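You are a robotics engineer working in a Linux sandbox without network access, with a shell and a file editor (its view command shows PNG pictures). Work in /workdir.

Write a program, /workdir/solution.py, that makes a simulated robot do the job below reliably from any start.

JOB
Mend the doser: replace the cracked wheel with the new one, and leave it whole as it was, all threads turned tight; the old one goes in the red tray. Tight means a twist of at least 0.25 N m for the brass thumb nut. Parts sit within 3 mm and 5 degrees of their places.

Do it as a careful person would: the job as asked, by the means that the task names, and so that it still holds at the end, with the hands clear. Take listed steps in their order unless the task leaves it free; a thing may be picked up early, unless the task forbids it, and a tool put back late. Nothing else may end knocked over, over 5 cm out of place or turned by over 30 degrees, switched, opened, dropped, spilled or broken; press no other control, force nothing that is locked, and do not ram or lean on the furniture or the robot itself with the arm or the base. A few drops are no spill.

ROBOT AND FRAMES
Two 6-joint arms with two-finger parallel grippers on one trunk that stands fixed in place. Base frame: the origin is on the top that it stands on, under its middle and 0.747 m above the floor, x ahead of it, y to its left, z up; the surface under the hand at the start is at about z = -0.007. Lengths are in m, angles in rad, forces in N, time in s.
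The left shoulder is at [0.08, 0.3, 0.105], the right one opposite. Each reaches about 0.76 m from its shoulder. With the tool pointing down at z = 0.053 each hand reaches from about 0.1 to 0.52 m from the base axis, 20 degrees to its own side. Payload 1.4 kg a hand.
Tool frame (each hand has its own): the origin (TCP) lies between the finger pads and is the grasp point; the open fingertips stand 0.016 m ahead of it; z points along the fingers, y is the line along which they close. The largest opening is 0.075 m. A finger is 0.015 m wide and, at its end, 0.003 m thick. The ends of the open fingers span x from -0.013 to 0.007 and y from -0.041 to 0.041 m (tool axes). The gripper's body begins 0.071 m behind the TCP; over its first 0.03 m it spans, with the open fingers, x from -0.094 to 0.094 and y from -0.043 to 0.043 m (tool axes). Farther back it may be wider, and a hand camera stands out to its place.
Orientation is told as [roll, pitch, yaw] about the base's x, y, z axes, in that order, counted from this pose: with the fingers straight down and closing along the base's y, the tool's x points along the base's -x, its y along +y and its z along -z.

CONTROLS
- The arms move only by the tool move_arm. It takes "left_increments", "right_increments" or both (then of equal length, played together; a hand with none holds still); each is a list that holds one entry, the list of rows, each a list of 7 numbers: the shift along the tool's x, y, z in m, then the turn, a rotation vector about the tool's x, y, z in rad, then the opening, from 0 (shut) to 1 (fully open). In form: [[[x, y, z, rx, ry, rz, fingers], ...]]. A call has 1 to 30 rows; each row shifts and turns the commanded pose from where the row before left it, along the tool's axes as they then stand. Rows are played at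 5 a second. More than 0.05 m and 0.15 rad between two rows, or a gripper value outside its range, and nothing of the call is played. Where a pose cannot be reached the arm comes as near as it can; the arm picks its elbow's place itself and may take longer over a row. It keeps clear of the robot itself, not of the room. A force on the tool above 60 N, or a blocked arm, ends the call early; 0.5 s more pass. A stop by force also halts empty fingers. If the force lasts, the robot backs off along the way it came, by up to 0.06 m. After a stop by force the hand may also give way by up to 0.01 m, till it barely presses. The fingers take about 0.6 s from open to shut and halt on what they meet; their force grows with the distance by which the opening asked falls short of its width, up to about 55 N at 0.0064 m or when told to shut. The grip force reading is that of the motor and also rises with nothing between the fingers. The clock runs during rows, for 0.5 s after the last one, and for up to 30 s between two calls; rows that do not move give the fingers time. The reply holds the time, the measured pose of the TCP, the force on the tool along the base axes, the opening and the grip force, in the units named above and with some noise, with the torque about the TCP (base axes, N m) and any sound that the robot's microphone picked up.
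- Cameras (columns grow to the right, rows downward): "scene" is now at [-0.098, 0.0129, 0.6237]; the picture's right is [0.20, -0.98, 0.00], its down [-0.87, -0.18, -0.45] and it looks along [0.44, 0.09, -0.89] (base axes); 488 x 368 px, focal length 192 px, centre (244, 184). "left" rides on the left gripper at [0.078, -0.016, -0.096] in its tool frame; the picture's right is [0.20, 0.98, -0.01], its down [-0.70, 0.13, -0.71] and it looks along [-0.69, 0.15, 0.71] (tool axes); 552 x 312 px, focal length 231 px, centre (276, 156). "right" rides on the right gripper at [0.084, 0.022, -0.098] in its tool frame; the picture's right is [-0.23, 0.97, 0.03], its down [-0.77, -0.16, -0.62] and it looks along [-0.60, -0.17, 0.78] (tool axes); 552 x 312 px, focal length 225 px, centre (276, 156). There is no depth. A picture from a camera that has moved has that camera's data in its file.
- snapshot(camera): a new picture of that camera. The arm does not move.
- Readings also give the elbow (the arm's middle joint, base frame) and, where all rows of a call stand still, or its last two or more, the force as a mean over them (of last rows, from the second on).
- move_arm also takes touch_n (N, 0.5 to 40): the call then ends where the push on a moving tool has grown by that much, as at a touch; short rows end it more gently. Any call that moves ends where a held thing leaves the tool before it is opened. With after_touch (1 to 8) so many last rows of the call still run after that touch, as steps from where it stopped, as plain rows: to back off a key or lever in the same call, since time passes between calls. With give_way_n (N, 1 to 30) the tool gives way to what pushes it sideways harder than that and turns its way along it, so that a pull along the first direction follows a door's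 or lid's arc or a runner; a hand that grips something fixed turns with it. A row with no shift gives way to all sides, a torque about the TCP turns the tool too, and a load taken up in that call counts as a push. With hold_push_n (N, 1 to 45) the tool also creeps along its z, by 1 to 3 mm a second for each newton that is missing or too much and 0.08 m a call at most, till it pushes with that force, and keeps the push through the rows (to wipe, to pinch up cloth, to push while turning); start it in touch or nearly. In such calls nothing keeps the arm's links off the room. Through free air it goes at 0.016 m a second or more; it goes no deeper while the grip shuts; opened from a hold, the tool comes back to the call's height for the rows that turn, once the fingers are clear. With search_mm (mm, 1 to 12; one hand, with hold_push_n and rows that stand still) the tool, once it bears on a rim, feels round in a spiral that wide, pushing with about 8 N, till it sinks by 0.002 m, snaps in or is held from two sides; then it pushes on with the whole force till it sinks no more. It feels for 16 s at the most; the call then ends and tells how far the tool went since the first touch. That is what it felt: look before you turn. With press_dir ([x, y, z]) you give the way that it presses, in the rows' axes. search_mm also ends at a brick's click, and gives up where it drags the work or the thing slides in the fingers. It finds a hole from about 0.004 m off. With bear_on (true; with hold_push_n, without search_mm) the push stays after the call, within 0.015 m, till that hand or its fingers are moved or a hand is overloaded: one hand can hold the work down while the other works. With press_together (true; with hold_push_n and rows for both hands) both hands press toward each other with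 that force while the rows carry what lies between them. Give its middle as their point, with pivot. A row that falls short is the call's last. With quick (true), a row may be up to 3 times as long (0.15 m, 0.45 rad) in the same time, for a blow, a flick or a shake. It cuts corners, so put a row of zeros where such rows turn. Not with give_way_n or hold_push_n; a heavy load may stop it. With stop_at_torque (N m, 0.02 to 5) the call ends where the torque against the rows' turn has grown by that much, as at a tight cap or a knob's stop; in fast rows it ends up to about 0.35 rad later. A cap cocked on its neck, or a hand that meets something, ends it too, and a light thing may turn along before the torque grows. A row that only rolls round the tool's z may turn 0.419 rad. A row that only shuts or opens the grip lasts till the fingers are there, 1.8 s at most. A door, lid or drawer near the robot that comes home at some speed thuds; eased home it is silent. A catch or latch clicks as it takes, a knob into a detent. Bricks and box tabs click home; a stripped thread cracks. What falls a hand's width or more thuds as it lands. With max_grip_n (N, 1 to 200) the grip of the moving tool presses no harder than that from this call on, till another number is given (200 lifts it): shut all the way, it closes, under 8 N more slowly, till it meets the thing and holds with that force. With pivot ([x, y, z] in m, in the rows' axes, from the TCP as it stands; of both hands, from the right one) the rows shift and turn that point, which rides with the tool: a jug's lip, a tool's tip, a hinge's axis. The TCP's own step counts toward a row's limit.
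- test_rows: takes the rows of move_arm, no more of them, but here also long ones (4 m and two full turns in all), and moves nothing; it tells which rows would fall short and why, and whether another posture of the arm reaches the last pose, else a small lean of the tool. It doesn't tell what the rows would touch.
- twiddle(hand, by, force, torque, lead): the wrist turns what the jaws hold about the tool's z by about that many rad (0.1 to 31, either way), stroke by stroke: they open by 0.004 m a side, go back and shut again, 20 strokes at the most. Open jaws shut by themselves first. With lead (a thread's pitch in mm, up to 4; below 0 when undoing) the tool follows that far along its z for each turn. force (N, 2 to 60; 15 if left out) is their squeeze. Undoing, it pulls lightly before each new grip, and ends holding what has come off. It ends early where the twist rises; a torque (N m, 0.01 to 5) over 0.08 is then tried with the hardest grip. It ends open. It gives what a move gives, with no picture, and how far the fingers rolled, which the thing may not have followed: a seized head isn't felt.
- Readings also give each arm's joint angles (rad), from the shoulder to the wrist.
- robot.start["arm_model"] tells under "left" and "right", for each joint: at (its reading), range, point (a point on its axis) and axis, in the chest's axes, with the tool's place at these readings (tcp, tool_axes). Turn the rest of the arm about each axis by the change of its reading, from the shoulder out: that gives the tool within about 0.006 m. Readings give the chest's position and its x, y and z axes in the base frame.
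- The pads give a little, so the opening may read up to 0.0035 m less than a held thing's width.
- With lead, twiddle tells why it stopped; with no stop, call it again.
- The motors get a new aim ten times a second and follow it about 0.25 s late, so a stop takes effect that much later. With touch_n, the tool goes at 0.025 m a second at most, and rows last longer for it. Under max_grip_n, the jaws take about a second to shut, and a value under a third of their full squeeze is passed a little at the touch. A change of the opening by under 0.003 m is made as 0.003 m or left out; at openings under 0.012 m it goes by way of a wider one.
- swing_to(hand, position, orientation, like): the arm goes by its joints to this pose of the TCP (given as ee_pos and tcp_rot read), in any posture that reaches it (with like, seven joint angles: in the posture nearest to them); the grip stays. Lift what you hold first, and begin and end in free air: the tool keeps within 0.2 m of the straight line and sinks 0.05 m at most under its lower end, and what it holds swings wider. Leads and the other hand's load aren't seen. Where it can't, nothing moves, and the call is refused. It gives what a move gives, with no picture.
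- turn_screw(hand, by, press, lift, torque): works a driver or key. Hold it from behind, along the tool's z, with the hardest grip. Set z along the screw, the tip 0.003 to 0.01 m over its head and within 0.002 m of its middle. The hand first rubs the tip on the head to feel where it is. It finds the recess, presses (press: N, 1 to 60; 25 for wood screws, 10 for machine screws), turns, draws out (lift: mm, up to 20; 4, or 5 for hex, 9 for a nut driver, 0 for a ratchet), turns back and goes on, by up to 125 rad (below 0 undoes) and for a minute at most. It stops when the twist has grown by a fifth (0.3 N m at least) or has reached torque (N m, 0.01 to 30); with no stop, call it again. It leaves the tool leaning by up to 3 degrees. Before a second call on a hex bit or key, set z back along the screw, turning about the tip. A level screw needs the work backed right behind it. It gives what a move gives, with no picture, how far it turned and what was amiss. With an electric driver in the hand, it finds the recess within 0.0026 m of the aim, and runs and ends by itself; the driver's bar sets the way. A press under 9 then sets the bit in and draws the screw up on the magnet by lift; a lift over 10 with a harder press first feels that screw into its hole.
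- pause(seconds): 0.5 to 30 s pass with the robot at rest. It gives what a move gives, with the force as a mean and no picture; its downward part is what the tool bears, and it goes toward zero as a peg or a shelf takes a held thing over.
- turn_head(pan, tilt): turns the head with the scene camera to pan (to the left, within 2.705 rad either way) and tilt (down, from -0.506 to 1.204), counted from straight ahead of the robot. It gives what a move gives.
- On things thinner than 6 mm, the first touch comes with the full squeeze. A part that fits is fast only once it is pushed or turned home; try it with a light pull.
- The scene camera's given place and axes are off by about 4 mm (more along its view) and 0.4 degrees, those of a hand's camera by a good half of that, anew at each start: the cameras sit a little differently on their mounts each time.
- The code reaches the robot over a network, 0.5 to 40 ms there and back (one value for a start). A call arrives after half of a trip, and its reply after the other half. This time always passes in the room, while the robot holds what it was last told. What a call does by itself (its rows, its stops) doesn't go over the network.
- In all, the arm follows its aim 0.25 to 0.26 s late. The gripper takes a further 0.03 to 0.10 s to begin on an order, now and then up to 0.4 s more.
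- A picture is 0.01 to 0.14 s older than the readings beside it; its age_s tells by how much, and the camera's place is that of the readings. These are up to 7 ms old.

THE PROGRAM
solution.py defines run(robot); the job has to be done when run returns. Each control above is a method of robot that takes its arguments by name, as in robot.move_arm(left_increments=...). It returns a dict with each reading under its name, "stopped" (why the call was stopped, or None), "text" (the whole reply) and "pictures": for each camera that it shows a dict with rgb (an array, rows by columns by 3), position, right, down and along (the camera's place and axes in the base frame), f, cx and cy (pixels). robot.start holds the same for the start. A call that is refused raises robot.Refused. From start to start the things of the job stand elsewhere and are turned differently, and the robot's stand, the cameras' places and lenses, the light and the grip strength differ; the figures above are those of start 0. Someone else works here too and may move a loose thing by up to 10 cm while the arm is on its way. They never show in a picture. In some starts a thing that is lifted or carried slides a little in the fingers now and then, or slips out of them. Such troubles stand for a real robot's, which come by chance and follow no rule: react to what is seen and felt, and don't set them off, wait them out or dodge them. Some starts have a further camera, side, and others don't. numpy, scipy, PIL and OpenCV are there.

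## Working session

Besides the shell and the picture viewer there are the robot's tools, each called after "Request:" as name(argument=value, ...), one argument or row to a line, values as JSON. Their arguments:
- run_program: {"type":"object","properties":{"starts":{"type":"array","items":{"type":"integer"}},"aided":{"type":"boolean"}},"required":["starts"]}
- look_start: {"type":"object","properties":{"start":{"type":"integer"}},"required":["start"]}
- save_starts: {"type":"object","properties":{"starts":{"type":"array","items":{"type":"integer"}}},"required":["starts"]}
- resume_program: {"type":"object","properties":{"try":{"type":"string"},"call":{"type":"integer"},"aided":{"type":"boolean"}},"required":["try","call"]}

Start 0 reads:
clock: 0.0
left_ee_pos: [0.3971, 0.2951, 0.1222]
left_tcp_rot: [-0.009, 0.016, 0.005]
left_force: [-0.4, -0.8, 0.1]
left_wrist_torque: [-0.01, -0.02, 0.03]
left_gripper_width: 0.0749
left_grasp_force: 0.1
left_joint angles: [0.009, 0.443, 0.0, 1.295, 1.419, 1.562, 0.014]
left_elbow: [0.1931, 0.2989, 0.343]
right_ee_pos: [0.3045, -0.2958, 0.1244]
right_tcp_rot: [0.005, 0.026, 0.0]
right_force: [-0.7, 0.8, 0.0]
right_wrist_torque: [0.0, 0.05, -0.01]
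right_gripper_width: 0.0749
right_grasp_force: 0.1
right_joint angles: [0.01, 0.086, 0.0, 1.744, 1.339, 1.564, 0.012]
right_elbow: [0.1032, -0.3002, 0.3681]
chest position: [0.0, 0.0, 0.105]
chest axes: [[1.0, 0.0, 0.0], [0.0, 1.0, 0.0], [0.0, 0.0, 1.0]]
head pan, tilt: [0.206, 1.105]
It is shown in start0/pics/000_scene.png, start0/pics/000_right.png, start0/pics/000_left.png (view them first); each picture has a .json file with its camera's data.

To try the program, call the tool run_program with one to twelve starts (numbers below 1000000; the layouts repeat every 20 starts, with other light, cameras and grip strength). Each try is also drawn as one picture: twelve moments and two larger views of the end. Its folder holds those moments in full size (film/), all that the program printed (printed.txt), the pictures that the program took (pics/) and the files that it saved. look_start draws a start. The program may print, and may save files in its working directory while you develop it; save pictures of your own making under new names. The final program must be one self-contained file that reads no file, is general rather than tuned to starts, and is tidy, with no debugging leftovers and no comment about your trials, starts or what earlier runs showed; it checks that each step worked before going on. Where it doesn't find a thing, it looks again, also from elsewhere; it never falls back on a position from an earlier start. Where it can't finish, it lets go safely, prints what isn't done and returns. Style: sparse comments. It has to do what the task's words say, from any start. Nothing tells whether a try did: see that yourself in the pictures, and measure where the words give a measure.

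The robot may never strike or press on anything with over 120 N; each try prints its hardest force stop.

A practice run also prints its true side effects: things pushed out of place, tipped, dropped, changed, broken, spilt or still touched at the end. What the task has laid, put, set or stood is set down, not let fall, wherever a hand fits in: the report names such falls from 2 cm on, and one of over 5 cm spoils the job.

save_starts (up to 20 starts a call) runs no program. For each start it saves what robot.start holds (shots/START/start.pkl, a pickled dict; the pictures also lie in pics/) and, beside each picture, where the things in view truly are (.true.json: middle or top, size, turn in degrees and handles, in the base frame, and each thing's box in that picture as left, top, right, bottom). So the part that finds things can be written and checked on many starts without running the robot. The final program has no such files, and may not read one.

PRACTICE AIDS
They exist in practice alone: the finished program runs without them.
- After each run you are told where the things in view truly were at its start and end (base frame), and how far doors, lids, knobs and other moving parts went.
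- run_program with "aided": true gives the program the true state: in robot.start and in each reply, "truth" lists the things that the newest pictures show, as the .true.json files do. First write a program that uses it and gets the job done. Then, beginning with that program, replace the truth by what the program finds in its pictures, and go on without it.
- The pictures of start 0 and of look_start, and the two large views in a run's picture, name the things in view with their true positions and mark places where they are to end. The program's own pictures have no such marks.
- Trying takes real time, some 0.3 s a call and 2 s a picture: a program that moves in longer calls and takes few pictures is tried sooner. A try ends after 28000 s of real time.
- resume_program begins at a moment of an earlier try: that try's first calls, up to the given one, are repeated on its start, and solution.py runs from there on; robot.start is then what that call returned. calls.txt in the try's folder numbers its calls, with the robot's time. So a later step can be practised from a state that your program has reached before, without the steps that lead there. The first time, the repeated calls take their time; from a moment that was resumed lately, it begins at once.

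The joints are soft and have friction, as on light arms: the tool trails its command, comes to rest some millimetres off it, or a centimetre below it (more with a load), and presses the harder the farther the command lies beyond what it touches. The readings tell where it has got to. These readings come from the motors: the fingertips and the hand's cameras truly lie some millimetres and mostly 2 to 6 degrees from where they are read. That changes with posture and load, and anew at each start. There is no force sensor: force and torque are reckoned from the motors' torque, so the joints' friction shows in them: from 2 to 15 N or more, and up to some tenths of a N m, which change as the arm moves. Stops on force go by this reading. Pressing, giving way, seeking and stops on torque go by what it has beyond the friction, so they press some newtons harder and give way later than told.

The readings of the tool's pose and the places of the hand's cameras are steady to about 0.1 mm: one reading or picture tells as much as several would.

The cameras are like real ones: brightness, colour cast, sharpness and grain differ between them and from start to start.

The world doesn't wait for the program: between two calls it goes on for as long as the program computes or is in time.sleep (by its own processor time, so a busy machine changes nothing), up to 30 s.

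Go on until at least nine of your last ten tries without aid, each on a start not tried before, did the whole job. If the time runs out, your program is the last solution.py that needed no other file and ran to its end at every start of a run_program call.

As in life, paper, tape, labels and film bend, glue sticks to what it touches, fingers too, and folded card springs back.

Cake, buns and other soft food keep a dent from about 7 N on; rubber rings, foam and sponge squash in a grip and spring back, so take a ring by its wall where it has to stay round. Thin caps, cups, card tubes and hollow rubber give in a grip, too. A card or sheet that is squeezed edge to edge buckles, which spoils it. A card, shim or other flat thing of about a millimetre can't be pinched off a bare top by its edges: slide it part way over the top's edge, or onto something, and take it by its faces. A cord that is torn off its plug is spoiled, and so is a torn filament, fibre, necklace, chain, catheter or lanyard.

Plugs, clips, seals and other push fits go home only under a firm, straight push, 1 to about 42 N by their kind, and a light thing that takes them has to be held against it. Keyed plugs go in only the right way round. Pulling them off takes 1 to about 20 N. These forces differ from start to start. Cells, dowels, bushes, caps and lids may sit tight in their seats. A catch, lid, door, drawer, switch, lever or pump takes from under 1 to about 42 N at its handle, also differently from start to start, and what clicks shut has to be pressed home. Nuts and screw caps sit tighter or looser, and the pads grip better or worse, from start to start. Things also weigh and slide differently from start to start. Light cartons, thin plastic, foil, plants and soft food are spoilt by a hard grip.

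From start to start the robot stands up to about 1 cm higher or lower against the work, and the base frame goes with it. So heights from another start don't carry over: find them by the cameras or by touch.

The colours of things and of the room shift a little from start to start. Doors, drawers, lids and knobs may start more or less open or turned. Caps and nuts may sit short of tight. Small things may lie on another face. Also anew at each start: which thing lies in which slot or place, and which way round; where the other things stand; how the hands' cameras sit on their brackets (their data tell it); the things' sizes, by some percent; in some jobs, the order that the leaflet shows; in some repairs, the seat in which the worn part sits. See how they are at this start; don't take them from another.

```bash
cd /workdir; ls -laR . | head -50; cat start0/pics/*.json; nproc; free -g; python3 -c "import numpy, scipy, cv2, PIL; print(numpy.__version__, scipy.__version__, cv2.__version__, PIL.__version__)"; python3 --version; pip list 2>/dev/null
```

```text
.:
total 16
drwxr-xr-x  4 agent agent 4096 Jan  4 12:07 .
drwxr-xr-x 22 root  root  4096 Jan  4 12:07 ..
drwxr-xr-x  2 agent agent 4096 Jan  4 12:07 pics
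drwxr-xr-x  3 agent agent 4096 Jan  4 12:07 start0

./pics:
total 8
drwxr-xr-x 2 agent agent 4096 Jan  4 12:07 .
drwxr-xr-x 4 agent agent 4096 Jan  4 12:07 ..

./start0:
total 12
drwxr-xr-x 3 agent agent 4096 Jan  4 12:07 .
drwxr-xr-x 4 agent agent 4096 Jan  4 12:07 ..
drwxr-xr-x 2 agent agent 4096 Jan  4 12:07 pics

./start0/pics:
total 724
drwxr-xr-x 2 agent agent   4096 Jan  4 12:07 .
drwxr-xr-x 3 agent agent   4096 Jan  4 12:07 ..
-rw-r--r-- 1 agent agent    196 Jan  1  1970 000_left.json
-rw-r--r-- 1 agent agent 219231 Jan  1  1970 000_left.png
-rw-r--r-- 1 agent agent    198 Jan  1  1970 000_right.json
-rw-r--r-- 1 agent agent 210165 Jan  1  1970 000_right.png
-rw-r--r-- 1 agent agent    196 Jan  1  1970 000_scene.json
-rw-r--r-- 1 agent agent 283879 Jan  1  1970 000_scene.png
{"position": [0.3207, 0.279, 0.2192], "right": [-0.2064, 0.9784, 0.011], "down": [0.7057, 0.1411, 0.6943], "along": [0.6778, 0.1511, -0.7196], "f": 231.1, "cx": 276.0, "cy": 156.0, "age_s": 0.035}{"position": [0.221, -0.2761, 0.2241], "right": [0.224, 0.974, -0.0342], "down": [0.7859, -0.1598, 0.5974], "along": [0.5765, -0.1607, -0.8012], "f": 224.7, "cx": 276.0, "cy": 156.0, "age_s": 0.028}{"position": [-0.098, 0.0129, 0.6237], "right": [0.204, -0.979, 0.0], "down": [-0.8744, -0.1822, -0.4496], "along": [0.4402, 0.0917, -0.8932], "f": 191.6, "cx": 244.0, "cy": 184.0, "age_s": 0.028}2
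               total        used        free      shared  buff/cache   available
Mem:               3           0           3           0           0           3
Swap:              0           0           0
2.3.5 1.16.1 4.12.0 12.3.0
Python 3.13.15
```

View /workdir/start0/pics/000_scene.png

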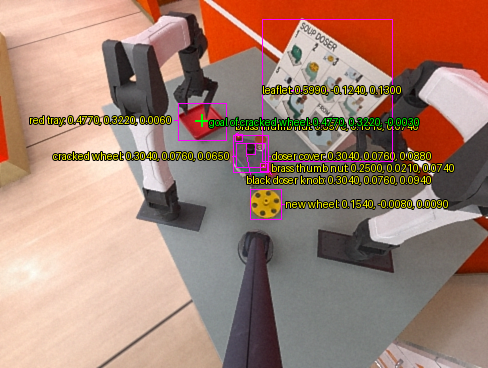

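View /workdir/start0/pics/000_right.png

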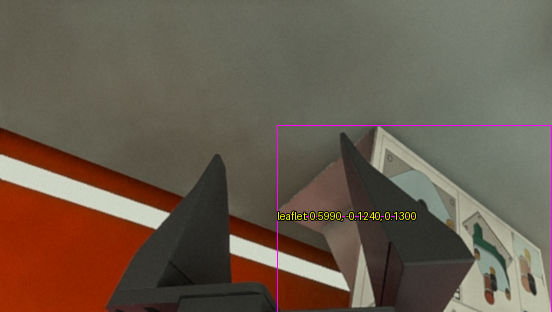

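View /workdir/start0/pics/000_left.png

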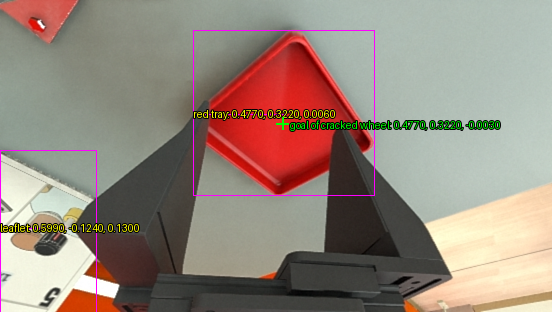

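Request:
save_starts(
  starts=[0,1,2,3,4,5,6,7,8,9,10,11,12,13,14,15,16,17,18,19],
)

```text
shots/0: start.pkl, pics/000_scene.true.json, pics/000_right.true.json, pics/000_left.true.json
shots/1: start.pkl, pics/000_scene.true.json, pics/000_right.true.json, pics/000_left.true.json, pics/000_side.true.json
shots/2: start.pkl, pics/000_scene.true.json, pics/000_right.true.json, pics/000_left.true.json
shots/3: start.pkl, pics/000_scene.true.json, pics/000_right.true.json, pics/000_left.true.json, pics/000_side.true.json
shots/4: start.pkl, pics/000_scene.true.json, pics/000_right.true.json, pics/000_left.true.json
shots/5: start.pkl, pics/000_scene.true.json, pics/000_right.true.json, pics/000_left.true.json
shots/6: start.pkl, pics/000_scene.true.json, pics/000_right.true.json, pics/000_left.true.json
shots/7: start.pkl, pics/000_scene.true.json, pics/000_right.true.json, pics/000_left.true.json, pics/000_side.true.json
shots/8: start.pkl, pics/000_scene.true.json, pics/000_right.true.json, pics/000_left.true.json
shots/9: start.pkl, pics/000_scene.true.json, pics/000_right.true.json, pics/000_left.true.json, pics/000_side.true.json
shots/10: start.pkl, pics/000_scene.true.json, pics/000_right.true.json, pics/000_left.true.json, pics/000_side.true.json
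shots/11: start.pkl, pics/000_scene.true.json, pics/000_right.true.json, pics/000_left.true.json
shots/12: start.pkl, pics/000_scene.true.json, pics/000_right.true.json, pics/000_left.true.json, pics/000_side.true.json
shots/13: start.pkl, pics/000_scene.true.json, pics/000_right.true.json, pics/000_left.true.json, pics/000_side.true.json
shots/14: start.pkl, pics/000_scene.true.json, pics/000_right.true.json, pics/000_left.true.json
shots/15: start.pkl, pics/000_scene.true.json, pics/000_right.true.json, pics/000_left.true.json, pics/000_side.true.json
shots/16: start.pkl, pics/000_scene.true.json, pics/000_right.true.json, pics/000_left.true.json, pics/000_side.true.json
shots/17: start.pkl, pics/000_scene.true.json, pics/000_right.true.json, pics/000_left.true.json
shots/18: start.pkl, pics/000_scene.true.json, pics/000_right.true.json, pics/000_left.true.json, pics/000_side.true.json
shots/19: start.pkl, pics/000_scene.true.json, pics/000_right.true.json, pics/000_left.true.json, pics/000_side.true.json
```

Request:
look_start(
  start=1,
)

```text
clock: 0.0
left_ee_pos: [0.3966, 0.2957, 0.1127]
left_tcp_rot: [-0.007, 0.017, 0.002]
left_force: [0.7, 0.1, -0.6]
left_wrist_torque: [0.0, -0.05, 0.0]
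left_gripper_width: 0.0749
left_grasp_force: 0.1
left_joint angles: [0.009, 0.442, 0.0, 1.335, 1.382, 1.564, 0.01]
left_elbow: [0.1931, 0.299, 0.3441]
right_ee_pos: [0.3971, -0.2957, 0.1186]
right_tcp_rot: [0.011, 0.033, 0.021]
right_force: [0.4, 0.1, -0.4]
right_wrist_torque: [-0.01, 0.0, 0.0]
right_gripper_width: 0.0749
right_grasp_force: 0.1
right_joint angles: [0.009, 0.461, 0.0, 1.288, 1.426, 1.562, -0.012]
right_elbow: [0.1972, -0.2987, 0.3418]
chest position: [-0.0001, -0.0, 0.105]
chest axes: [[1.0, 0.0, 0.0], [0.0, 1.0, 0.0], [0.0, 0.0, 1.0]]
pictures: runs/002_start1/pics/000_scene.png, runs/002_start1/pics/000_right.png, runs/002_start1/pics/000_left.png, runs/002_start1/pics/000_side.png
```

```bash
cd /workdir; cat shots/0/pics/000_scene.true.json; echo; ls shots/1/pics; python3 -c "
import pickle
s=pickle.load(open('shots/1/start.pkl','rb'))
for k,v in s.items():
    if k=='pictures':
        for c,p in v.items(): print(c,{a:(b.shape if a=='rgb' else b) for a,b in p.items()})
    else: print(k,v)
"
```

```text
{"time_s": 0.0, "things": [{"name": "new wheel", "centre": [0.154, -0.008, 0.009], "size": [0.102, 0.103, 0.033], "yaw": 24.0, "tilt": 0, "foot_top_z": [-0.007, 0.026], "box": [250, 189, 281, 219]}, {"name": "doser cover", "centre": [0.304, 0.076, 0.088], "size": [0.18, 0.121, 0.054], "yaw": -134.0, "tilt": 0, "foot_top_z": [0.061, 0.115], "box": [233, 135, 268, 172]}, {"name": "brass thumb nut", "centre": [0.357, 0.131, 0.074], "size": [0.025, 0.025, 0.015], "yaw": -134.0, "tilt": 0, "foot_top_z": [0.066, 0.081], "box": [235, 134, 242, 141]}, {"name": "brass thumb nut", "centre": [0.25, 0.021, 0.074], "size": [0.025, 0.025, 0.015], "yaw": -134.0, "tilt": 0, "foot_top_z": [0.066, 0.081], "box": [260, 163, 267, 171]}, {"name": "black doser knob", "centre":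 [0.304, 0.076, 0.094], "size": [0.031, 0.031, 0.024], "yaw": -134.0, "tilt": 0, "foot_top_z": [0.082, 0.106], "box": [246, 143, 255, 154]}, {"name": "cracked wheel", "centre": [0.304, 0.076, 0.065], "size": [0.102, 0.103, 0.033], "yaw": -134.0, "tilt": 0, "foot_top_z": [0.049, 0.081], "box": [236, 143, 265, 167]}, {"name": "red tray", "top": [0.477, 0.322, -0.003], "size": [0.152, 0.142], "yaw": -132.0}, {"name": "red tray", "centre": [0.477, 0.322, 0.006], "size": [0.16, 0.15, 0.025], "yaw": -132.0, "tilt": 0, "foot_top_z": [-0.007, 0.018], "box": [178, 103, 226, 140]}, {"name": "leaflet", "centre": [0.599, -0.124, 0.13], "size": [0.433, 0.198, 0.273], "yaw": -137.0, "tilt": 0, "foot_top_z": [-0.007, 0.267], "box": [262, 19, 392, 161]}]}
000_left.json
000_left.png
000_left.true.json
000_right.json
000_right.png
000_right.true.json
000_scene.json
000_scene.png
000_scene.true.json
000_side.json
000_side.png
000_side.true.json
stopped None
text clock: 0.0
left_ee_pos: [0.3966, 0.2957, 0.1127]
left_tcp_rot: [-0.007, 0.017, 0.002]
left_force: [0.7, 0.1, -0.6]
left_wrist_torque: [0.0, -0.05, 0.0]
left_gripper_width: 0.0749
left_grasp_force: 0.1
left_joint angles: [0.009, 0.442, 0.0, 1.335, 1.382, 1.564, 0.01]
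left_elbow: [0.1931, 0.299, 0.3441]
right_ee_pos: [0.3971, -0.2957, 0.1186]
right_tcp_rot: [0.011, 0.033, 0.021]
right_force: [0.4, 0.1, -0.4]
right_wrist_torque: [-0.01, 0.0, 0.0]
right_gripper_width: 0.0749
right_grasp_force: 0.1
right_joint angles: [0.009, 0.461, 0.0, 1.288, 1.426, 1.562, -0.012]
right_elbow: [0.1972, -0.2987, 0.3418]
chest position: [-0.0001, -0.0, 0.105]
chest axes: [[1.0, 0.0, 0.0], [0.0, 1.0, 0.0], [0.0, 0.0, 1.0]]
clock 0.0
left_ee_pos [0.3966, 0.2957, 0.1127]
left_tcp_rot [-0.007, 0.017, 0.002]
left_force [0.7, 0.1, -0.6]
left_wrist_torque [0.0, -0.05, 0.0]
left_gripper_width 0.0749
left_grasp_force 0.1
left_joint angles [0.009, 0.442, 0.0, 1.335, 1.382, 1.564, 0.01]
left_elbow [0.1931, 0.299, 0.3441]
right_ee_pos [0.3971, -0.2957, 0.1186]
right_tcp_rot [0.011, 0.033, 0.021]
right_force [0.4, 0.1, -0.4]
right_wrist_torque [-0.01, 0.0, 0.0]
right_gripper_width 0.0749
right_grasp_force 0.1
right_joint angles [0.009, 0.461, 0.0, 1.288, 1.426, 1.562, -0.012]
right_elbow [0.1972, -0.2987, 0.3418]
chest position [-0.0001, -0.0, 0.105]
chest axes [[1.0, 0.0, 0.0], [0.0, 1.0, 0.0], [0.0, 0.0, 1.0]]
scene {'position': array([-7.9313,  0.6191,  1.2456]), 'right': array([-0.7814, -0.6241,  0.    ]), 'down': array([-0.1192,  0.1493, -0.9816]), 'along': array([ 0.6126, -0.767 , -0.1911]), 'f': 175.3, 'cx': 244.0, 'cy': 184.0, 'age_s': 0.111, 'rgb': (368, 488, 3)}
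right {'position': array([ 0.3205, -0.2836,  0.2189]), 'right': array([ 0.215 ,  0.9747, -0.0612]), 'down': array([ 0.7294, -0.1185,  0.6737]), 'along': array([ 0.6495, -0.1895, -0.7364]), 'f': 232.9, 'cx': 276.0, 'cy': 156.0, 'age_s': 0.053, 'rgb': (312, 552, 3)}
left {'position': array([0.3203, 0.275 , 0.2109]), 'right': array([-0.1847,  0.9827,  0.0111]), 'down': array([0.7311, 0.1299, 0.6698]), 'along': array([ 0.6567,  0.1319, -0.7425]), 'f': 244.6, 'cx': 276.0, 'cy': 156.0, 'age_s': 0.054, 'rgb': (312, 552, 3)}
side {'position': array([-4.6495,  3.1458,  1.3134]), 'right': array([-0.9222, -0.3868,  0.    ]), 'down': array([-0.0838,  0.1998, -0.9762]), 'along': array([ 0.3776, -0.9003, -0.2167]), 'f': 292.8, 'cx': 344.0, 'cy': 276.0, 'age_s': 0.081, 'rgb': (552, 688, 3)}
arm_model {'left': {'at': [0.00855, 0.44227, 0.00017, 1.33518, 1.3823, 1.56364, 0.01047], 'range': [[-2.58309, 3.01942], [-1.53589, 2.05949], [0.0, 0.0], [0.03491, 3.05433], [-1.53589, 1.53589], [0.03491, 3.10669], [-2.05949, 2.05949]], 'point': [[0.06, 0.3, -0.0409], [0.08, 0.2998, 0.0], [0.08, 0.2998, 0.0], [0.193, 0.2988, 0.2386], [0.4451, 0.2966, 0.2471], [0.4832, 0.2963, 0.1724], [0.4431, 0.2964, 0.1378]], 'axis': [[0.0, 0.0, -1.0], [0.0086, 1.0, 0.0], [0.0, 0.0, 0.0], [0.0086, 1.0, 0.0], [0.0086, 1.0, 0.0], [0.9998, -0.0086, -0.0181], [0.0181, 0.0069, 0.9998]], 'slides': [False, False, False, False, False, False, False], 'tcp': [0.3967, 0.2955, 0.0077], 'tool_axes': [[-0.9998, -0.0018, 0.0181], [-0.002, 1.0, -0.0069], [-0.0181, -0.0069, -0.9998]]}, 'right': {'at': [0.00942, 0.46059, 0.0, 1.28823, 1.42663, 1.5612, -0.01222], 'range': [[-2.58309, 3.01942], [-1.53589, 2.05949], [0.0, 0.0], [0.03491, 3.05433], [-1.53589, 1.53589], [0.03491, 3.10669], [-2.05949, 2.05949]], 'point': [[0.06, -0.3, -0.0409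], [0.08, -0.2998, 0.0], [0.08, -0.2998, 0.0], [0.1973, -0.2987, 0.2365], [0.4491, -0.2963, 0.2522], [0.486, -0.296, 0.1769], [0.4454, -0.296, 0.143]], 'axis': [[0.0, 0.0, 1.0], [-0.0094, 1.0, 0.0], [0.0, 0.0, 0.0], [-0.0094, 1.0, 0.0], [-0.0094, 1.0, 0.0], [-0.9994, -0.0094, 0.0339], [-0.034, 0.0092, -0.9994]], 'slides': [False, False, False, False, False, False, False], 'tcp': [0.3969, -0.2958, 0.0135], 'tool_axes': [[-0.9992, -0.0217, 0.0338], [-0.0214, 0.9997, 0.01], [-0.034, 0.0092, -0.9994]]}}
```

View /workdir/runs/002_start1/pics/000_side.png

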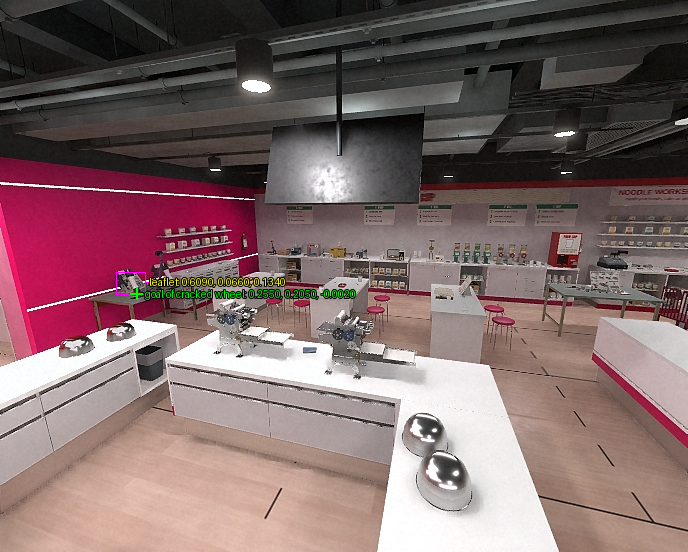

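```bash
cd /workdir; cat > summ.py <<'E'
import pickle, json, glob, numpy as np
from PIL import Image
np.set_printoptions(precision=3,suppress=True)
ims=[]
for i in range(20):
    s=pickle.load(open(f'shots/{i}/start.pkl','rb'))
    print('==',i, 'head' , s.get('head pan, tilt'), 'L',s['left_ee_pos'],'R',s['right_ee_pos'], s['left_tcp_rot'], s['right_tcp_rot'])
    for c,p in s['pictures'].items():
        if c in('scene','side'): print('   ',c,p['position'],p['along'],p['f'],p['rgb'].shape)
        else: print('   ',c,p['f'],p['rgb'].shape)
    th={}
    for f in glob.glob(f'shots/{i}/pics/*.true.json'):
        for t in json.load(open(f))['things']:
            if 'centre' in t: th[(t['name'],tuple(t['centre']))]=t
    for k,t in sorted(th.items()): print('       ',t['name'],t['centre'],t['size'],t['yaw'],t['tilt'],t['foot_top_z'])
    ims.append(Image.fromarray(s['pictures']['scene']['rgb']).resize((488,368)))
W=Image.new('RGB',(488*4,368*5))
for i,m in enumerate(ims): W.paste(m,(488*(i%4),368*(i//4)))
W.save('pics/all_scene.png')
E
python3 summ.py
```

```text
== 0 head [0.206, 1.105] L [0.3971, 0.2951, 0.1222] R [0.3045, -0.2958, 0.1244] [-0.009, 0.016, 0.005] [0.005, 0.026, 0.0]
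    scene [-0.098  0.013  0.624] [ 0.44   0.092 -0.893] 191.6 (368, 488, 3)
    right 224.7 (312, 552, 3)
    left 231.1 (312, 552, 3)
        black doser knob [0.304, 0.076, 0.094] [0.031, 0.031, 0.024] -134.0 0 [0.082, 0.106]
        brass thumb nut [0.25, 0.021, 0.074] [0.025, 0.025, 0.015] -134.0 0 [0.066, 0.081]
        brass thumb nut [0.357, 0.131, 0.074] [0.025, 0.025, 0.015] -134.0 0 [0.066, 0.081]
        cracked wheel [0.304, 0.076, 0.065] [0.102, 0.103, 0.033] -134.0 0 [0.049, 0.081]
        doser cover [0.304, 0.076, 0.088] [0.18, 0.121, 0.054] -134.0 0 [0.061, 0.115]
        leaflet [0.599, -0.124, 0.13] [0.433, 0.198, 0.273] -137.0 0 [-0.007, 0.267]
        new wheel [0.154, -0.008, 0.009] [0.102, 0.103, 0.033] 24.0 0 [-0.007, 0.026]
        red tray [0.477, 0.322, 0.006] [0.16, 0.15, 0.025] -132.0 0 [-0.007, 0.018]
== 1 head None L [0.3966, 0.2957, 0.1127] R [0.3971, -0.2957, 0.1186] [-0.007, 0.017, 0.002] [0.011, 0.033, 0.021]
    scene [-7.931  0.619  1.246] [ 0.613 -0.767 -0.191] 175.3 (368, 488, 3)
    right 232.9 (312, 552, 3)
    left 244.6 (312, 552, 3)
    side [-4.649  3.146  1.313] [ 0.378 -0.9   -0.217] 292.8 (552, 688, 3)
        leaflet [0.609, 0.066, 0.134] [0.441, 0.202, 0.278] -69.0 0 [-0.006, 0.273]
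        new wheel [0.37, -0.314, 0.01] [0.099, 0.1, 0.032] 57.0 0 [-0.006, 0.026]
== 2 head [0.677, 0.813] L [0.3964, 0.2951, 0.1144] R [0.3849, -0.2224, 0.1209] [-0.009, 0.017, 0.002] [-0.003, 0.042, 0.0]
    scene [-0.097  0.051  0.645] [ 0.535  0.43  -0.727] 190.9 (368, 488, 3)
    right 246.1 (312, 552, 3)
    left 230.2 (312, 552, 3)
        black doser knob [0.347, 0.234, 0.097] [0.031, 0.031, 0.024] -129.0 0 [0.085, 0.109]
        brass thumb nut [0.299, 0.175, 0.076] [0.025, 0.025, 0.015] -129.0 0 [0.069, 0.084]
        brass thumb nut [0.396, 0.293, 0.076] [0.025, 0.025, 0.015] -129.0 0 [0.069, 0.084]
        cracked wheel [0.347, 0.234, 0.068] [0.102, 0.104, 0.033] -129.0 0 [0.052, 0.084]
        doser cover [0.348, 0.234, 0.091] [0.18, 0.121, 0.054] -129.0 0 [0.064, 0.118]
        leaflet [0.651, 0.121, 0.135] [0.441, 0.202, 0.278] -146.0 0 [-0.004, 0.274]
        new wheel [0.177, 0.238, 0.012] [0.102, 0.104, 0.033] -133.0 0 [-0.004, 0.029]
        red tray [0.482, 0.469, 0.008] [0.16, 0.15, 0.025] -133.0 0 [-0.004, 0.021]
== 3 head None L [0.3065, 0.2956, 0.1217] R [0.3978, -0.295, 0.1261] [-0.009, 0.007, 0.002] [0.005, 0.026, 0.0]
    scene [-0.897  3.938  1.328] [-0.219 -0.937 -0.273] 252.7 (368, 488, 3)
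    right 209.4 (312, 552, 3)
    left 218.5 (312, 552, 3)
    side [0.454 2.092 1.255] [-0.501 -0.754 -0.425] 453.3 (552, 688, 3)
        black doser knob [0.198, 0.229, 0.094] [0.031, 0.031, 0.024] -97.0 0 [0.082, 0.106]
        cracked wheel [0.198, 0.229, 0.064] [0.104, 0.105, 0.033] -97.0 0 [0.047, 0.081]
        doser cover [0.199, 0.229, 0.087] [0.183, 0.124, 0.055] -97.0 0 [0.06, 0.115]
        leaflet [0.481, 0.301, 0.131] [0.442, 0.203, 0.279] -111.0 0 [-0.009, 0.27]
        new wheel [0.148, 0.011, 0.008] [0.104, 0.105, 0.033] 130.0 0 [-0.009, 0.024]
        red tray [0.232, 0.502, 0.003] [0.16, 0.15, 0.025] -96.0 0 [-0.009, 0.016]
        sealed noodle cup [0.471, -0.622, 0.301] [0.09, 0.09, 0.099] -95.0 0 [0.251, 0.35]
== 4 head [0.276, 1.065] L [0.3971, 0.2945, 0.115] R [0.3869, -0.2211, 0.121] [-0.009, 0.016, 0.0] [0.003, 0.029, 0.004]
    scene [-0.096  0.018  0.626] [ 0.466  0.132 -0.875] 252.9 (368, 488, 3)
    right 246.3 (312, 552, 3)
    left 256.7 (312, 552, 3)
        black doser knob [0.299, 0.166, 0.098] [0.03, 0.03, 0.023] -132.0 0 [0.086, 0.109]
        brass thumb nut [0.249, 0.111, 0.078] [0.024, 0.024, 0.015] -132.0 0 [0.07, 0.085]
        brass thumb nut [0.348, 0.221, 0.078] [0.024, 0.024, 0.015] -132.0 0 [0.07, 0.085]
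        cracked wheel [0.299, 0.166, 0.07] [0.099, 0.1, 0.032] -132.0 0 [0.054, 0.085]
        doser cover [0.299, 0.166, 0.092] [0.174, 0.118, 0.052] -132.0 0 [0.066, 0.118]
        leaflet [0.602, -0.017, 0.13] [0.411, 0.188, 0.26] -125.0 0 [0.0, 0.26]
        new wheel [0.092, 0.093, 0.016] [0.099, 0.1, 0.032] -44.0 0 [0.0, 0.031]
        red tray [0.478, 0.385, 0.012] [0.16, 0.15, 0.025] -121.0 0 [0.0, 0.025]
== 5 head [-0.314, 0.991] L [0.3963, 0.2956, 0.1124] R [0.3967, -0.2953, 0.119] [-0.009, 0.019, 0.002] [0.011, 0.033, 0.017]
    scene [-0.093 -0.022  0.631] [ 0.52  -0.169 -0.837] 210.0 (368, 488, 3)
    right 261.0 (312, 552, 3)
    left 241.6 (312, 552, 3)
        black doser knob [0.31, -0.322, 0.097] [0.03, 0.03, 0.024] 142.0 0 [0.086, 0.109]
        brass thumb nut [0.251, -0.275, 0.077] [0.025, 0.025, 0.015] 142.0 0 [0.069, 0.085]
        brass thumb nut [0.37, -0.369, 0.077] [0.025, 0.025, 0.015] 142.0 0 [0.069, 0.085]
        cracked wheel [0.31, -0.322, 0.069] [0.101, 0.102, 0.032] 142.0 0 [0.053, 0.085]
        doser cover [0.31, -0.322, 0.091] [0.178, 0.12, 0.053] 142.0 0 [0.065, 0.118]
        leaflet [0.209, -0.623, 0.127] [0.409, 0.188, 0.258] 137.0 0 [-0.002, 0.256]
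        new wheel [0.353, -0.131, 0.014] [0.101, 0.102, 0.032] 57.0 0 [-0.002, 0.03]
        red tray [0.569, -0.465, 0.01] [0.16, 0.15, 0.025] 137.0 0 [-0.002, 0.023]
== 6 head [-0.063, 1.087] L [0.3963, 0.2943, 0.1196] R [0.3, -0.2959, 0.1259] [-0.009, 0.019, -0.002] [0.007, 0.04, -0.004]
    scene [-0.096 -0.004  0.625] [ 0.465 -0.029 -0.885] 222.7 (368, 488, 3)
    right 215.5 (312, 552, 3)
    left 226.1 (312, 552, 3)
        black doser knob [0.378, 0.15, 0.097] [0.031, 0.031, 0.024] -136.0 0 [0.085, 0.109]
        brass thumb nut [0.322, 0.095, 0.076] [0.025, 0.025, 0.016] -136.0 0 [0.068, 0.084]
        brass thumb nut [0.434, 0.205, 0.076] [0.025, 0.025, 0.016] -136.0 0 [0.068, 0.084]
        cracked wheel [0.378, 0.15, 0.067] [0.104, 0.106, 0.033] -136.0 0 [0.05, 0.084]
        doser cover [0.378, 0.149, 0.091] [0.184, 0.124, 0.055] -136.0 0 [0.063, 0.118]
        leaflet [0.528, -0.153, 0.127] [0.422, 0.193, 0.266] -129.0 0 [-0.006, 0.26]
        new wheel [0.106, -0.11, 0.01] [0.104, 0.106, 0.033] -8.0 0 [-0.006, 0.027]
        red tray [0.545, 0.34, 0.006] [0.16, 0.15, 0.025] -130.0 0 [-0.006, 0.019]
== 7 head None L [0.3965, 0.2952, 0.1128] R [0.3886, -0.2203, 0.1188] [-0.007, 0.018, 0.0] [0.004, 0.028, -0.003]
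    scene [1.322 4.233 1.383] [-0.679 -0.678 -0.283] 216.7 (368, 488, 3)
    right 242.5 (312, 552, 3)
    left 245.5 (312, 552, 3)
    side [0.325 6.304 1.464] [-0.544 -0.808 -0.226] 336.5 (552, 688, 3)
        brass thumb nut [0.364, 0.219, 0.075] [0.025, 0.025, 0.016] -137.0 0 [0.067, 0.083]
        cracked wheel [0.307, 0.166, 0.066] [0.103, 0.105, 0.033] -137.0 0 [0.05, 0.083]
        doser cover [0.308, 0.166, 0.09] [0.182, 0.123, 0.054] -137.0 0 [0.063, 0.117]
        leaflet [0.597, 0.036, 0.118] [0.395, 0.181, 0.249] -134.0 0 [-0.006, 0.243]
        red tray [0.474, 0.396, 0.006] [0.16, 0.15, 0.025] -147.0 0 [-0.006, 0.019]
== 8 head [0.506, 0.977] L [0.3981, 0.2945, 0.1058] R [0.3047, -0.2956, 0.1245] [-0.009, 0.013, 0.0] [0.005, 0.026, 0.0]
    scene [-0.097  0.035  0.632] [ 0.488  0.271 -0.83 ] 187.0 (368, 488, 3)
    right 212.3 (312, 552, 3)
    left 241.6 (312, 552, 3)
        black doser knob [0.368, 0.22, 0.091] [0.03, 0.03, 0.023] -139.0 0 [0.08, 0.103]
        brass thumb nut [0.311, 0.171, 0.071] [0.024, 0.024, 0.015] -139.0 0 [0.064, 0.079]
        brass thumb nut [0.424, 0.268, 0.071] [0.024, 0.024, 0.015] -139.0 0 [0.064, 0.079]
        cracked wheel [0.368, 0.22, 0.063] [0.099, 0.1, 0.032] -139.0 0 [0.047, 0.079]
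        doser cover [0.368, 0.219, 0.085] [0.174, 0.118, 0.052] -139.0 0 [0.059, 0.111]
        leaflet [0.637, -0.025, 0.126] [0.421, 0.193, 0.266] -141.0 0 [-0.007, 0.259]
        new wheel [0.154, -0.039, 0.009] [0.099, 0.1, 0.032] -30.0 0 [-0.007, 0.025]
        red tray [0.543, 0.44, 0.006] [0.16, 0.15, 0.025] -140.0 0 [-0.007, 0.018]
== 9 head None L [0.3995, 0.2945, 0.1133] R [0.3972, -0.295, 0.1227] [-0.007, 0.005, 0.0] [0.009, 0.016, -0.002]
    scene [-3.03   4.292  1.248] [ 0.117 -0.975 -0.192] 274.2 (368, 488, 3)
    right 250.7 (312, 552, 3)
    left 249.4 (312, 552, 3)
    side [-0.612  3.539  1.248] [-0.205 -0.948 -0.244] 479.0 (552, 688, 3)
        doser cover [0.312, -0.069, 0.089] [0.183, 0.123, 0.054] -86.0 0 [0.062, 0.117]
        leaflet [0.609, -0.011, 0.123] [0.411, 0.188, 0.26] -84.0 0 [-0.007, 0.253]
        new wheel [0.359, -0.249, 0.01] [0.104, 0.105, 0.033] -87.0 0 [-0.007, 0.026]
        red tray [0.277, 0.207, 0.006] [0.16, 0.15, 0.025] -75.0 0 [-0.007, 0.018]
== 10 head None L [0.3984, 0.2954, 0.1115] R [0.3976, -0.294, 0.1188] [-0.005, 0.01, 0.004] [0.01, 0.03, 0.0]
    scene [-3.24   4.463  1.183] [ 0.122 -0.977 -0.174] 271.9 (368, 488, 3)
    right 218.6 (312, 552, 3)
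    left 229.1 (312, 552, 3)
    side [-7.66   2.539  1.216] [ 0.556 -0.818 -0.15 ] 329.9 (552, 688, 3)
        cracked wheel [0.314, -0.095, 0.067] [0.106, 0.108, 0.034] -88.0 0 [0.05, 0.084]
        doser cover [0.314, -0.095, 0.091] [0.188, 0.127, 0.056] -88.0 0 [0.063, 0.119]
        leaflet [0.651, -0.033, 0.122] [0.411, 0.189, 0.26] -84.0 0 [-0.008, 0.252]
        red tray [0.268, 0.157, 0.004] [0.16, 0.15, 0.025] -96.0 0 [-0.008, 0.017]
== 11 head [0.112, 0.939] L [0.3947, 0.2955, 0.1126] R [0.3959, -0.2945, 0.1188] [-0.005, 0.028, 0.002] [0.009, 0.038, 0.0]
    scene [-0.086  0.008  0.635] [ 0.587  0.066 -0.807] 223.9 (368, 488, 3)
    right 233.0 (312, 552, 3)
    left 241.8 (312, 552, 3)
        black doser knob [0.313, -0.068, 0.099] [0.032, 0.032, 0.025] -85.0 0 [0.086, 0.111]
        brass thumb nut [0.306, 0.012, 0.077] [0.026, 0.026, 0.016] -85.0 0 [0.069, 0.085]
        brass thumb nut [0.319, -0.148, 0.077] [0.026, 0.026, 0.016] -85.0 0 [0.069, 0.085]
        cracked wheel [0.313, -0.068, 0.068] [0.106, 0.108, 0.034] -85.0 0 [0.051, 0.085]
        doser cover [0.313, -0.068, 0.092] [0.187, 0.127, 0.056] -85.0 0 [0.064, 0.12]
        leaflet [0.598, -0.022, 0.132] [0.44, 0.202, 0.278] -94.0 0 [-0.007, 0.271]
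        new wheel [0.3, -0.279, 0.01] [0.106, 0.108, 0.034] 91.0 0 [-0.007, 0.027]
        red tray [0.264, 0.181, 0.006] [0.16, 0.15, 0.025] -81.0 0 [-0.007, 0.018]
== 12 head None L [0.3955, 0.2948, 0.1128] R [0.3965, -0.2955, 0.1186] [-0.009, 0.023, 0.0] [0.004, 0.035, -0.001]
    scene [-1.485  6.99   1.396] [-0.424 -0.878 -0.221] 210.6 (368, 488, 3)
    right 241.7 (312, 552, 3)
    left 259.6 (312, 552, 3)
    side [-1.187  7.665  1.533] [-0.417 -0.883 -0.217] 343.9 (552, 688, 3)
        black doser knob [0.379, 0.163, 0.096] [0.031, 0.031, 0.024] -141.0 0 [0.084, 0.108]
        brass thumb nut [0.438, 0.211, 0.075] [0.025, 0.025, 0.015] -141.0 0 [0.067, 0.083]
        cracked wheel [0.379, 0.163, 0.067] [0.102, 0.103, 0.032] -141.0 0 [0.05, 0.083]
        doser cover [0.38, 0.162, 0.089] [0.179, 0.121, 0.053] -141.0 0 [0.063, 0.116]
        leaflet [0.647, -0.019, 0.119] [0.393, 0.18, 0.248] -138.0 0 [-0.005, 0.243]
        red tray [0.564, 0.38, 0.007] [0.16, 0.15, 0.025] -146.0 0 [-0.005, 0.02]
== 13 head None L [0.3994, 0.2946, 0.1222] R [0.3859, -0.2209, 0.1218] [-0.009, 0.007, 0.003] [0.004, 0.031, 0.004]
    scene [-0.244  5.988  1.096] [-0.483 -0.856 -0.186] 190.5 (368, 488, 3)
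    right 215.6 (312, 552, 3)
    left 260.2 (312, 552, 3)
    side [-1.783  7.733  1.22 ] [-0.36  -0.918 -0.166] 339.3 (552, 688, 3)
        brass thumb nut [0.377, 0.215, 0.075] [0.025, 0.025, 0.015] -138.0 0 [0.067, 0.082]
        cracked wheel [0.32, 0.164, 0.066] [0.101, 0.103, 0.032] -138.0 0 [0.05, 0.082]
        doser cover [0.321, 0.164, 0.089] [0.178, 0.12, 0.053] -138.0 0 [0.062, 0.116]
        leaflet [0.597, -0.019, 0.128] [0.421, 0.193, 0.266] -124.0 0 [-0.005, 0.261]
        red tray [0.519, 0.382, 0.008] [0.16, 0.15, 0.025] -147.0 0 [-0.005, 0.02]
== 14 head [0.279, 1.007] L [0.3957, 0.2953, 0.1196] R [0.3011, -0.2954, 0.1262] [-0.007, 0.021, 0.0] [0.007, 0.038, -0.002]
    scene [-0.093  0.019  0.63 ] [ 0.513  0.147 -0.846] 206.0 (368, 488, 3)
    right 255.3 (312, 552, 3)
    left 240.9 (312, 552, 3)
        black doser knob [0.3, 0.135, 0.104] [0.032, 0.032, 0.025] -137.0 0 [0.091, 0.116]
        brass thumb nut [0.242, 0.081, 0.082] [0.026, 0.026, 0.016] -137.0 0 [0.074, 0.09]
        brass thumb nut [0.358, 0.189, 0.082] [0.026, 0.026, 0.016] -137.0 0 [0.074, 0.09]
        cracked wheel [0.3, 0.135, 0.073] [0.106, 0.107, 0.034] -137.0 0 [0.056, 0.09]
        doser cover [0.3, 0.135, 0.097] [0.186, 0.126, 0.056] -137.0 0 [0.069, 0.125]
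        leaflet [0.563, -0.063, 0.122] [0.39, 0.179, 0.246] -141.0 0 [-0.001, 0.245]
        new wheel [0.201, -0.046, 0.016] [0.106, 0.107, 0.034] 29.0 0 [-0.001, 0.033]
        red tray [0.469, 0.368, 0.011] [0.16, 0.15, 0.025] -135.0 0 [-0.001, 0.024]
== 15 head None L [0.396, 0.2949, 0.1177] R [0.3063, -0.2958, 0.1234] [-0.007, 0.023, 0.0] [0.007, 0.019, 0.002]
    scene [-0.667  7.495  1.559] [-0.44  -0.873 -0.209] 263.3 (368, 488, 3)
    right 212.6 (312, 552, 3)
    left 228.4 (312, 552, 3)
    side [2.082 1.145 1.457] [-0.899 -0.151 -0.412] 609.7 (552, 688, 3)
        black doser knob [0.306, 0.104, 0.095] [0.03, 0.03, 0.023] -137.0 0 [0.083, 0.107]
        brass thumb nut [0.36, 0.155, 0.075] [0.024, 0.024, 0.015] -137.0 0 [0.067, 0.082]
        cracked wheel [0.306, 0.104, 0.067] [0.099, 0.1, 0.032] -137.0 0 [0.051, 0.082]
        doser cover [0.306, 0.103, 0.089] [0.175, 0.118, 0.052] -137.0 0 [0.063, 0.115]
        leaflet [0.559, -0.068, 0.132] [0.427, 0.196, 0.27] -130.0 0 [-0.003, 0.266]
        new wheel [0.175, -0.033, 0.013] [0.099, 0.1, 0.032] -115.0 0 [-0.003, 0.028]
        red tray [0.48, 0.292, 0.009] [0.16, 0.15, 0.025] -147.0 0 [-0.003, 0.022]
== 16 head None L [0.397, 0.2948, 0.1125] R [0.3968, -0.2953, 0.1187] [-0.007, 0.016, 0.002] [0.01, 0.035, 0.019]
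    scene [1.103 4.457 1.468] [-0.636 -0.72  -0.278] 251.6 (368, 488, 3)
    right 263.4 (312, 552, 3)
    left 215.3 (312, 552, 3)
    side [-0.196  6.57   1.571] [-0.461 -0.859 -0.225] 373.4 (552, 688, 3)
        black doser knob [0.343, 0.206, 0.097] [0.03, 0.03, 0.024] -128.0 0 [0.085, 0.108]
        brass thumb nut [0.39, 0.265, 0.076] [0.025, 0.025, 0.015] -128.0 0 [0.069, 0.084]
        cracked wheel [0.343, 0.206, 0.068] [0.101, 0.102, 0.032] -128.0 0 [0.052, 0.084]
        doser cover [0.343, 0.206, 0.09] [0.178, 0.12, 0.053] -128.0 0 [0.064, 0.117]
        leaflet [0.539, 0.03, 0.126] [0.409, 0.188, 0.259] -149.0 0 [-0.003, 0.255]
        red tray [0.492, 0.425, 0.009] [0.16, 0.15, 0.025] -129.0 0 [-0.003, 0.022]
== 17 head [-0.061, 1.038] L [0.397, 0.2954, 0.1194] R [0.396, -0.2944, 0.1255] [-0.009, 0.016, 0.002] [0.009, 0.031, 0.0]
    scene [-0.092 -0.004  0.628] [ 0.506 -0.031 -0.862] 190.1 (368, 488, 3)
    right 262.9 (312, 552, 3)
    left 213.7 (312, 552, 3)
        black doser knob [0.281, -0.098, 0.095] [0.031, 0.031, 0.024] -85.0 0 [0.083, 0.108]
        brass thumb nut [0.274, -0.02, 0.074] [0.025, 0.025, 0.016] -85.0 0 [0.067, 0.082]
        brass thumb nut [0.288, -0.176, 0.074] [0.025, 0.025, 0.016] -85.0 0 [0.067, 0.082]
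        cracked wheel [0.281, -0.098, 0.066] [0.104, 0.105, 0.033] -85.0 0 [0.049, 0.082]
        doser cover [0.281, -0.098, 0.089] [0.183, 0.124, 0.055] -85.0 0 [0.062, 0.116]
        leaflet [0.573, -0.066, 0.121] [0.407, 0.186, 0.257] -76.0 0 [-0.007, 0.249]
        new wheel [0.395, -0.307, 0.009] [0.104, 0.105, 0.033] -93.0 0 [-0.007, 0.026]
        red tray [0.248, 0.187, 0.005] [0.16, 0.15, 0.025] -80.0 0 [-0.007, 0.018]
== 18 head None L [0.3964, 0.2948, 0.1123] R [0.3966, -0.2938, 0.1185] [-0.007, 0.017, 0.0] [0.01, 0.035, -0.002]
    scene [-5.7    2.421  1.175] [ 0.495 -0.848 -0.19 ] 195.2 (368, 488, 3)
    right 221.1 (312, 552, 3)
    left 252.7 (312, 552, 3)
    side [-6.418  4.093  1.511] [ 0.437 -0.88  -0.186] 402.3 (552, 688, 3)
        leaflet [0.574, -0.125, 0.125] [0.428, 0.196, 0.271] -83.0 0 [-0.01, 0.261]
        new wheel [0.306, -0.392, 0.007] [0.104, 0.106, 0.033] 127.0 0 [-0.01, 0.023]
== 19 head None L [0.397, 0.2949, 0.112] R [0.3968, -0.2953, 0.1181] [-0.009, 0.017, 0.001] [0.009, 0.035, 0.0]
    scene [-7.987  1.066  1.552] [ 0.624 -0.746 -0.231] 206.0 (368, 488, 3)
    right 226.7 (312, 552, 3)
    left 243.1 (312, 552, 3)
    side [-2.184  3.011  1.552] [ 0.126 -0.934 -0.335] 296.8 (552, 688, 3)
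        brass thumb nut [0.349, -0.175, 0.073] [0.026, 0.026, 0.016] -84.0 0 [0.065, 0.081]
        cracked wheel [0.341, -0.097, 0.064] [0.105, 0.106, 0.033] -84.0 0 [0.047, 0.081]
        doser cover [0.341, -0.097, 0.087] [0.185, 0.125, 0.055] -84.0 0 [0.06, 0.115]
        leaflet [0.612, -0.082, 0.119] [0.407, 0.187, 0.257] -66.0 0 [-0.01, 0.247]
        new wheel [0.339, -0.438, 0.007] [0.105, 0.106, 0.033] -7.0 0 [-0.01, 0.024]
        red tray [0.298, 0.19, 0.003] [0.16, 0.15, 0.025] -67.0 0 [-0.01, 0.015]
```

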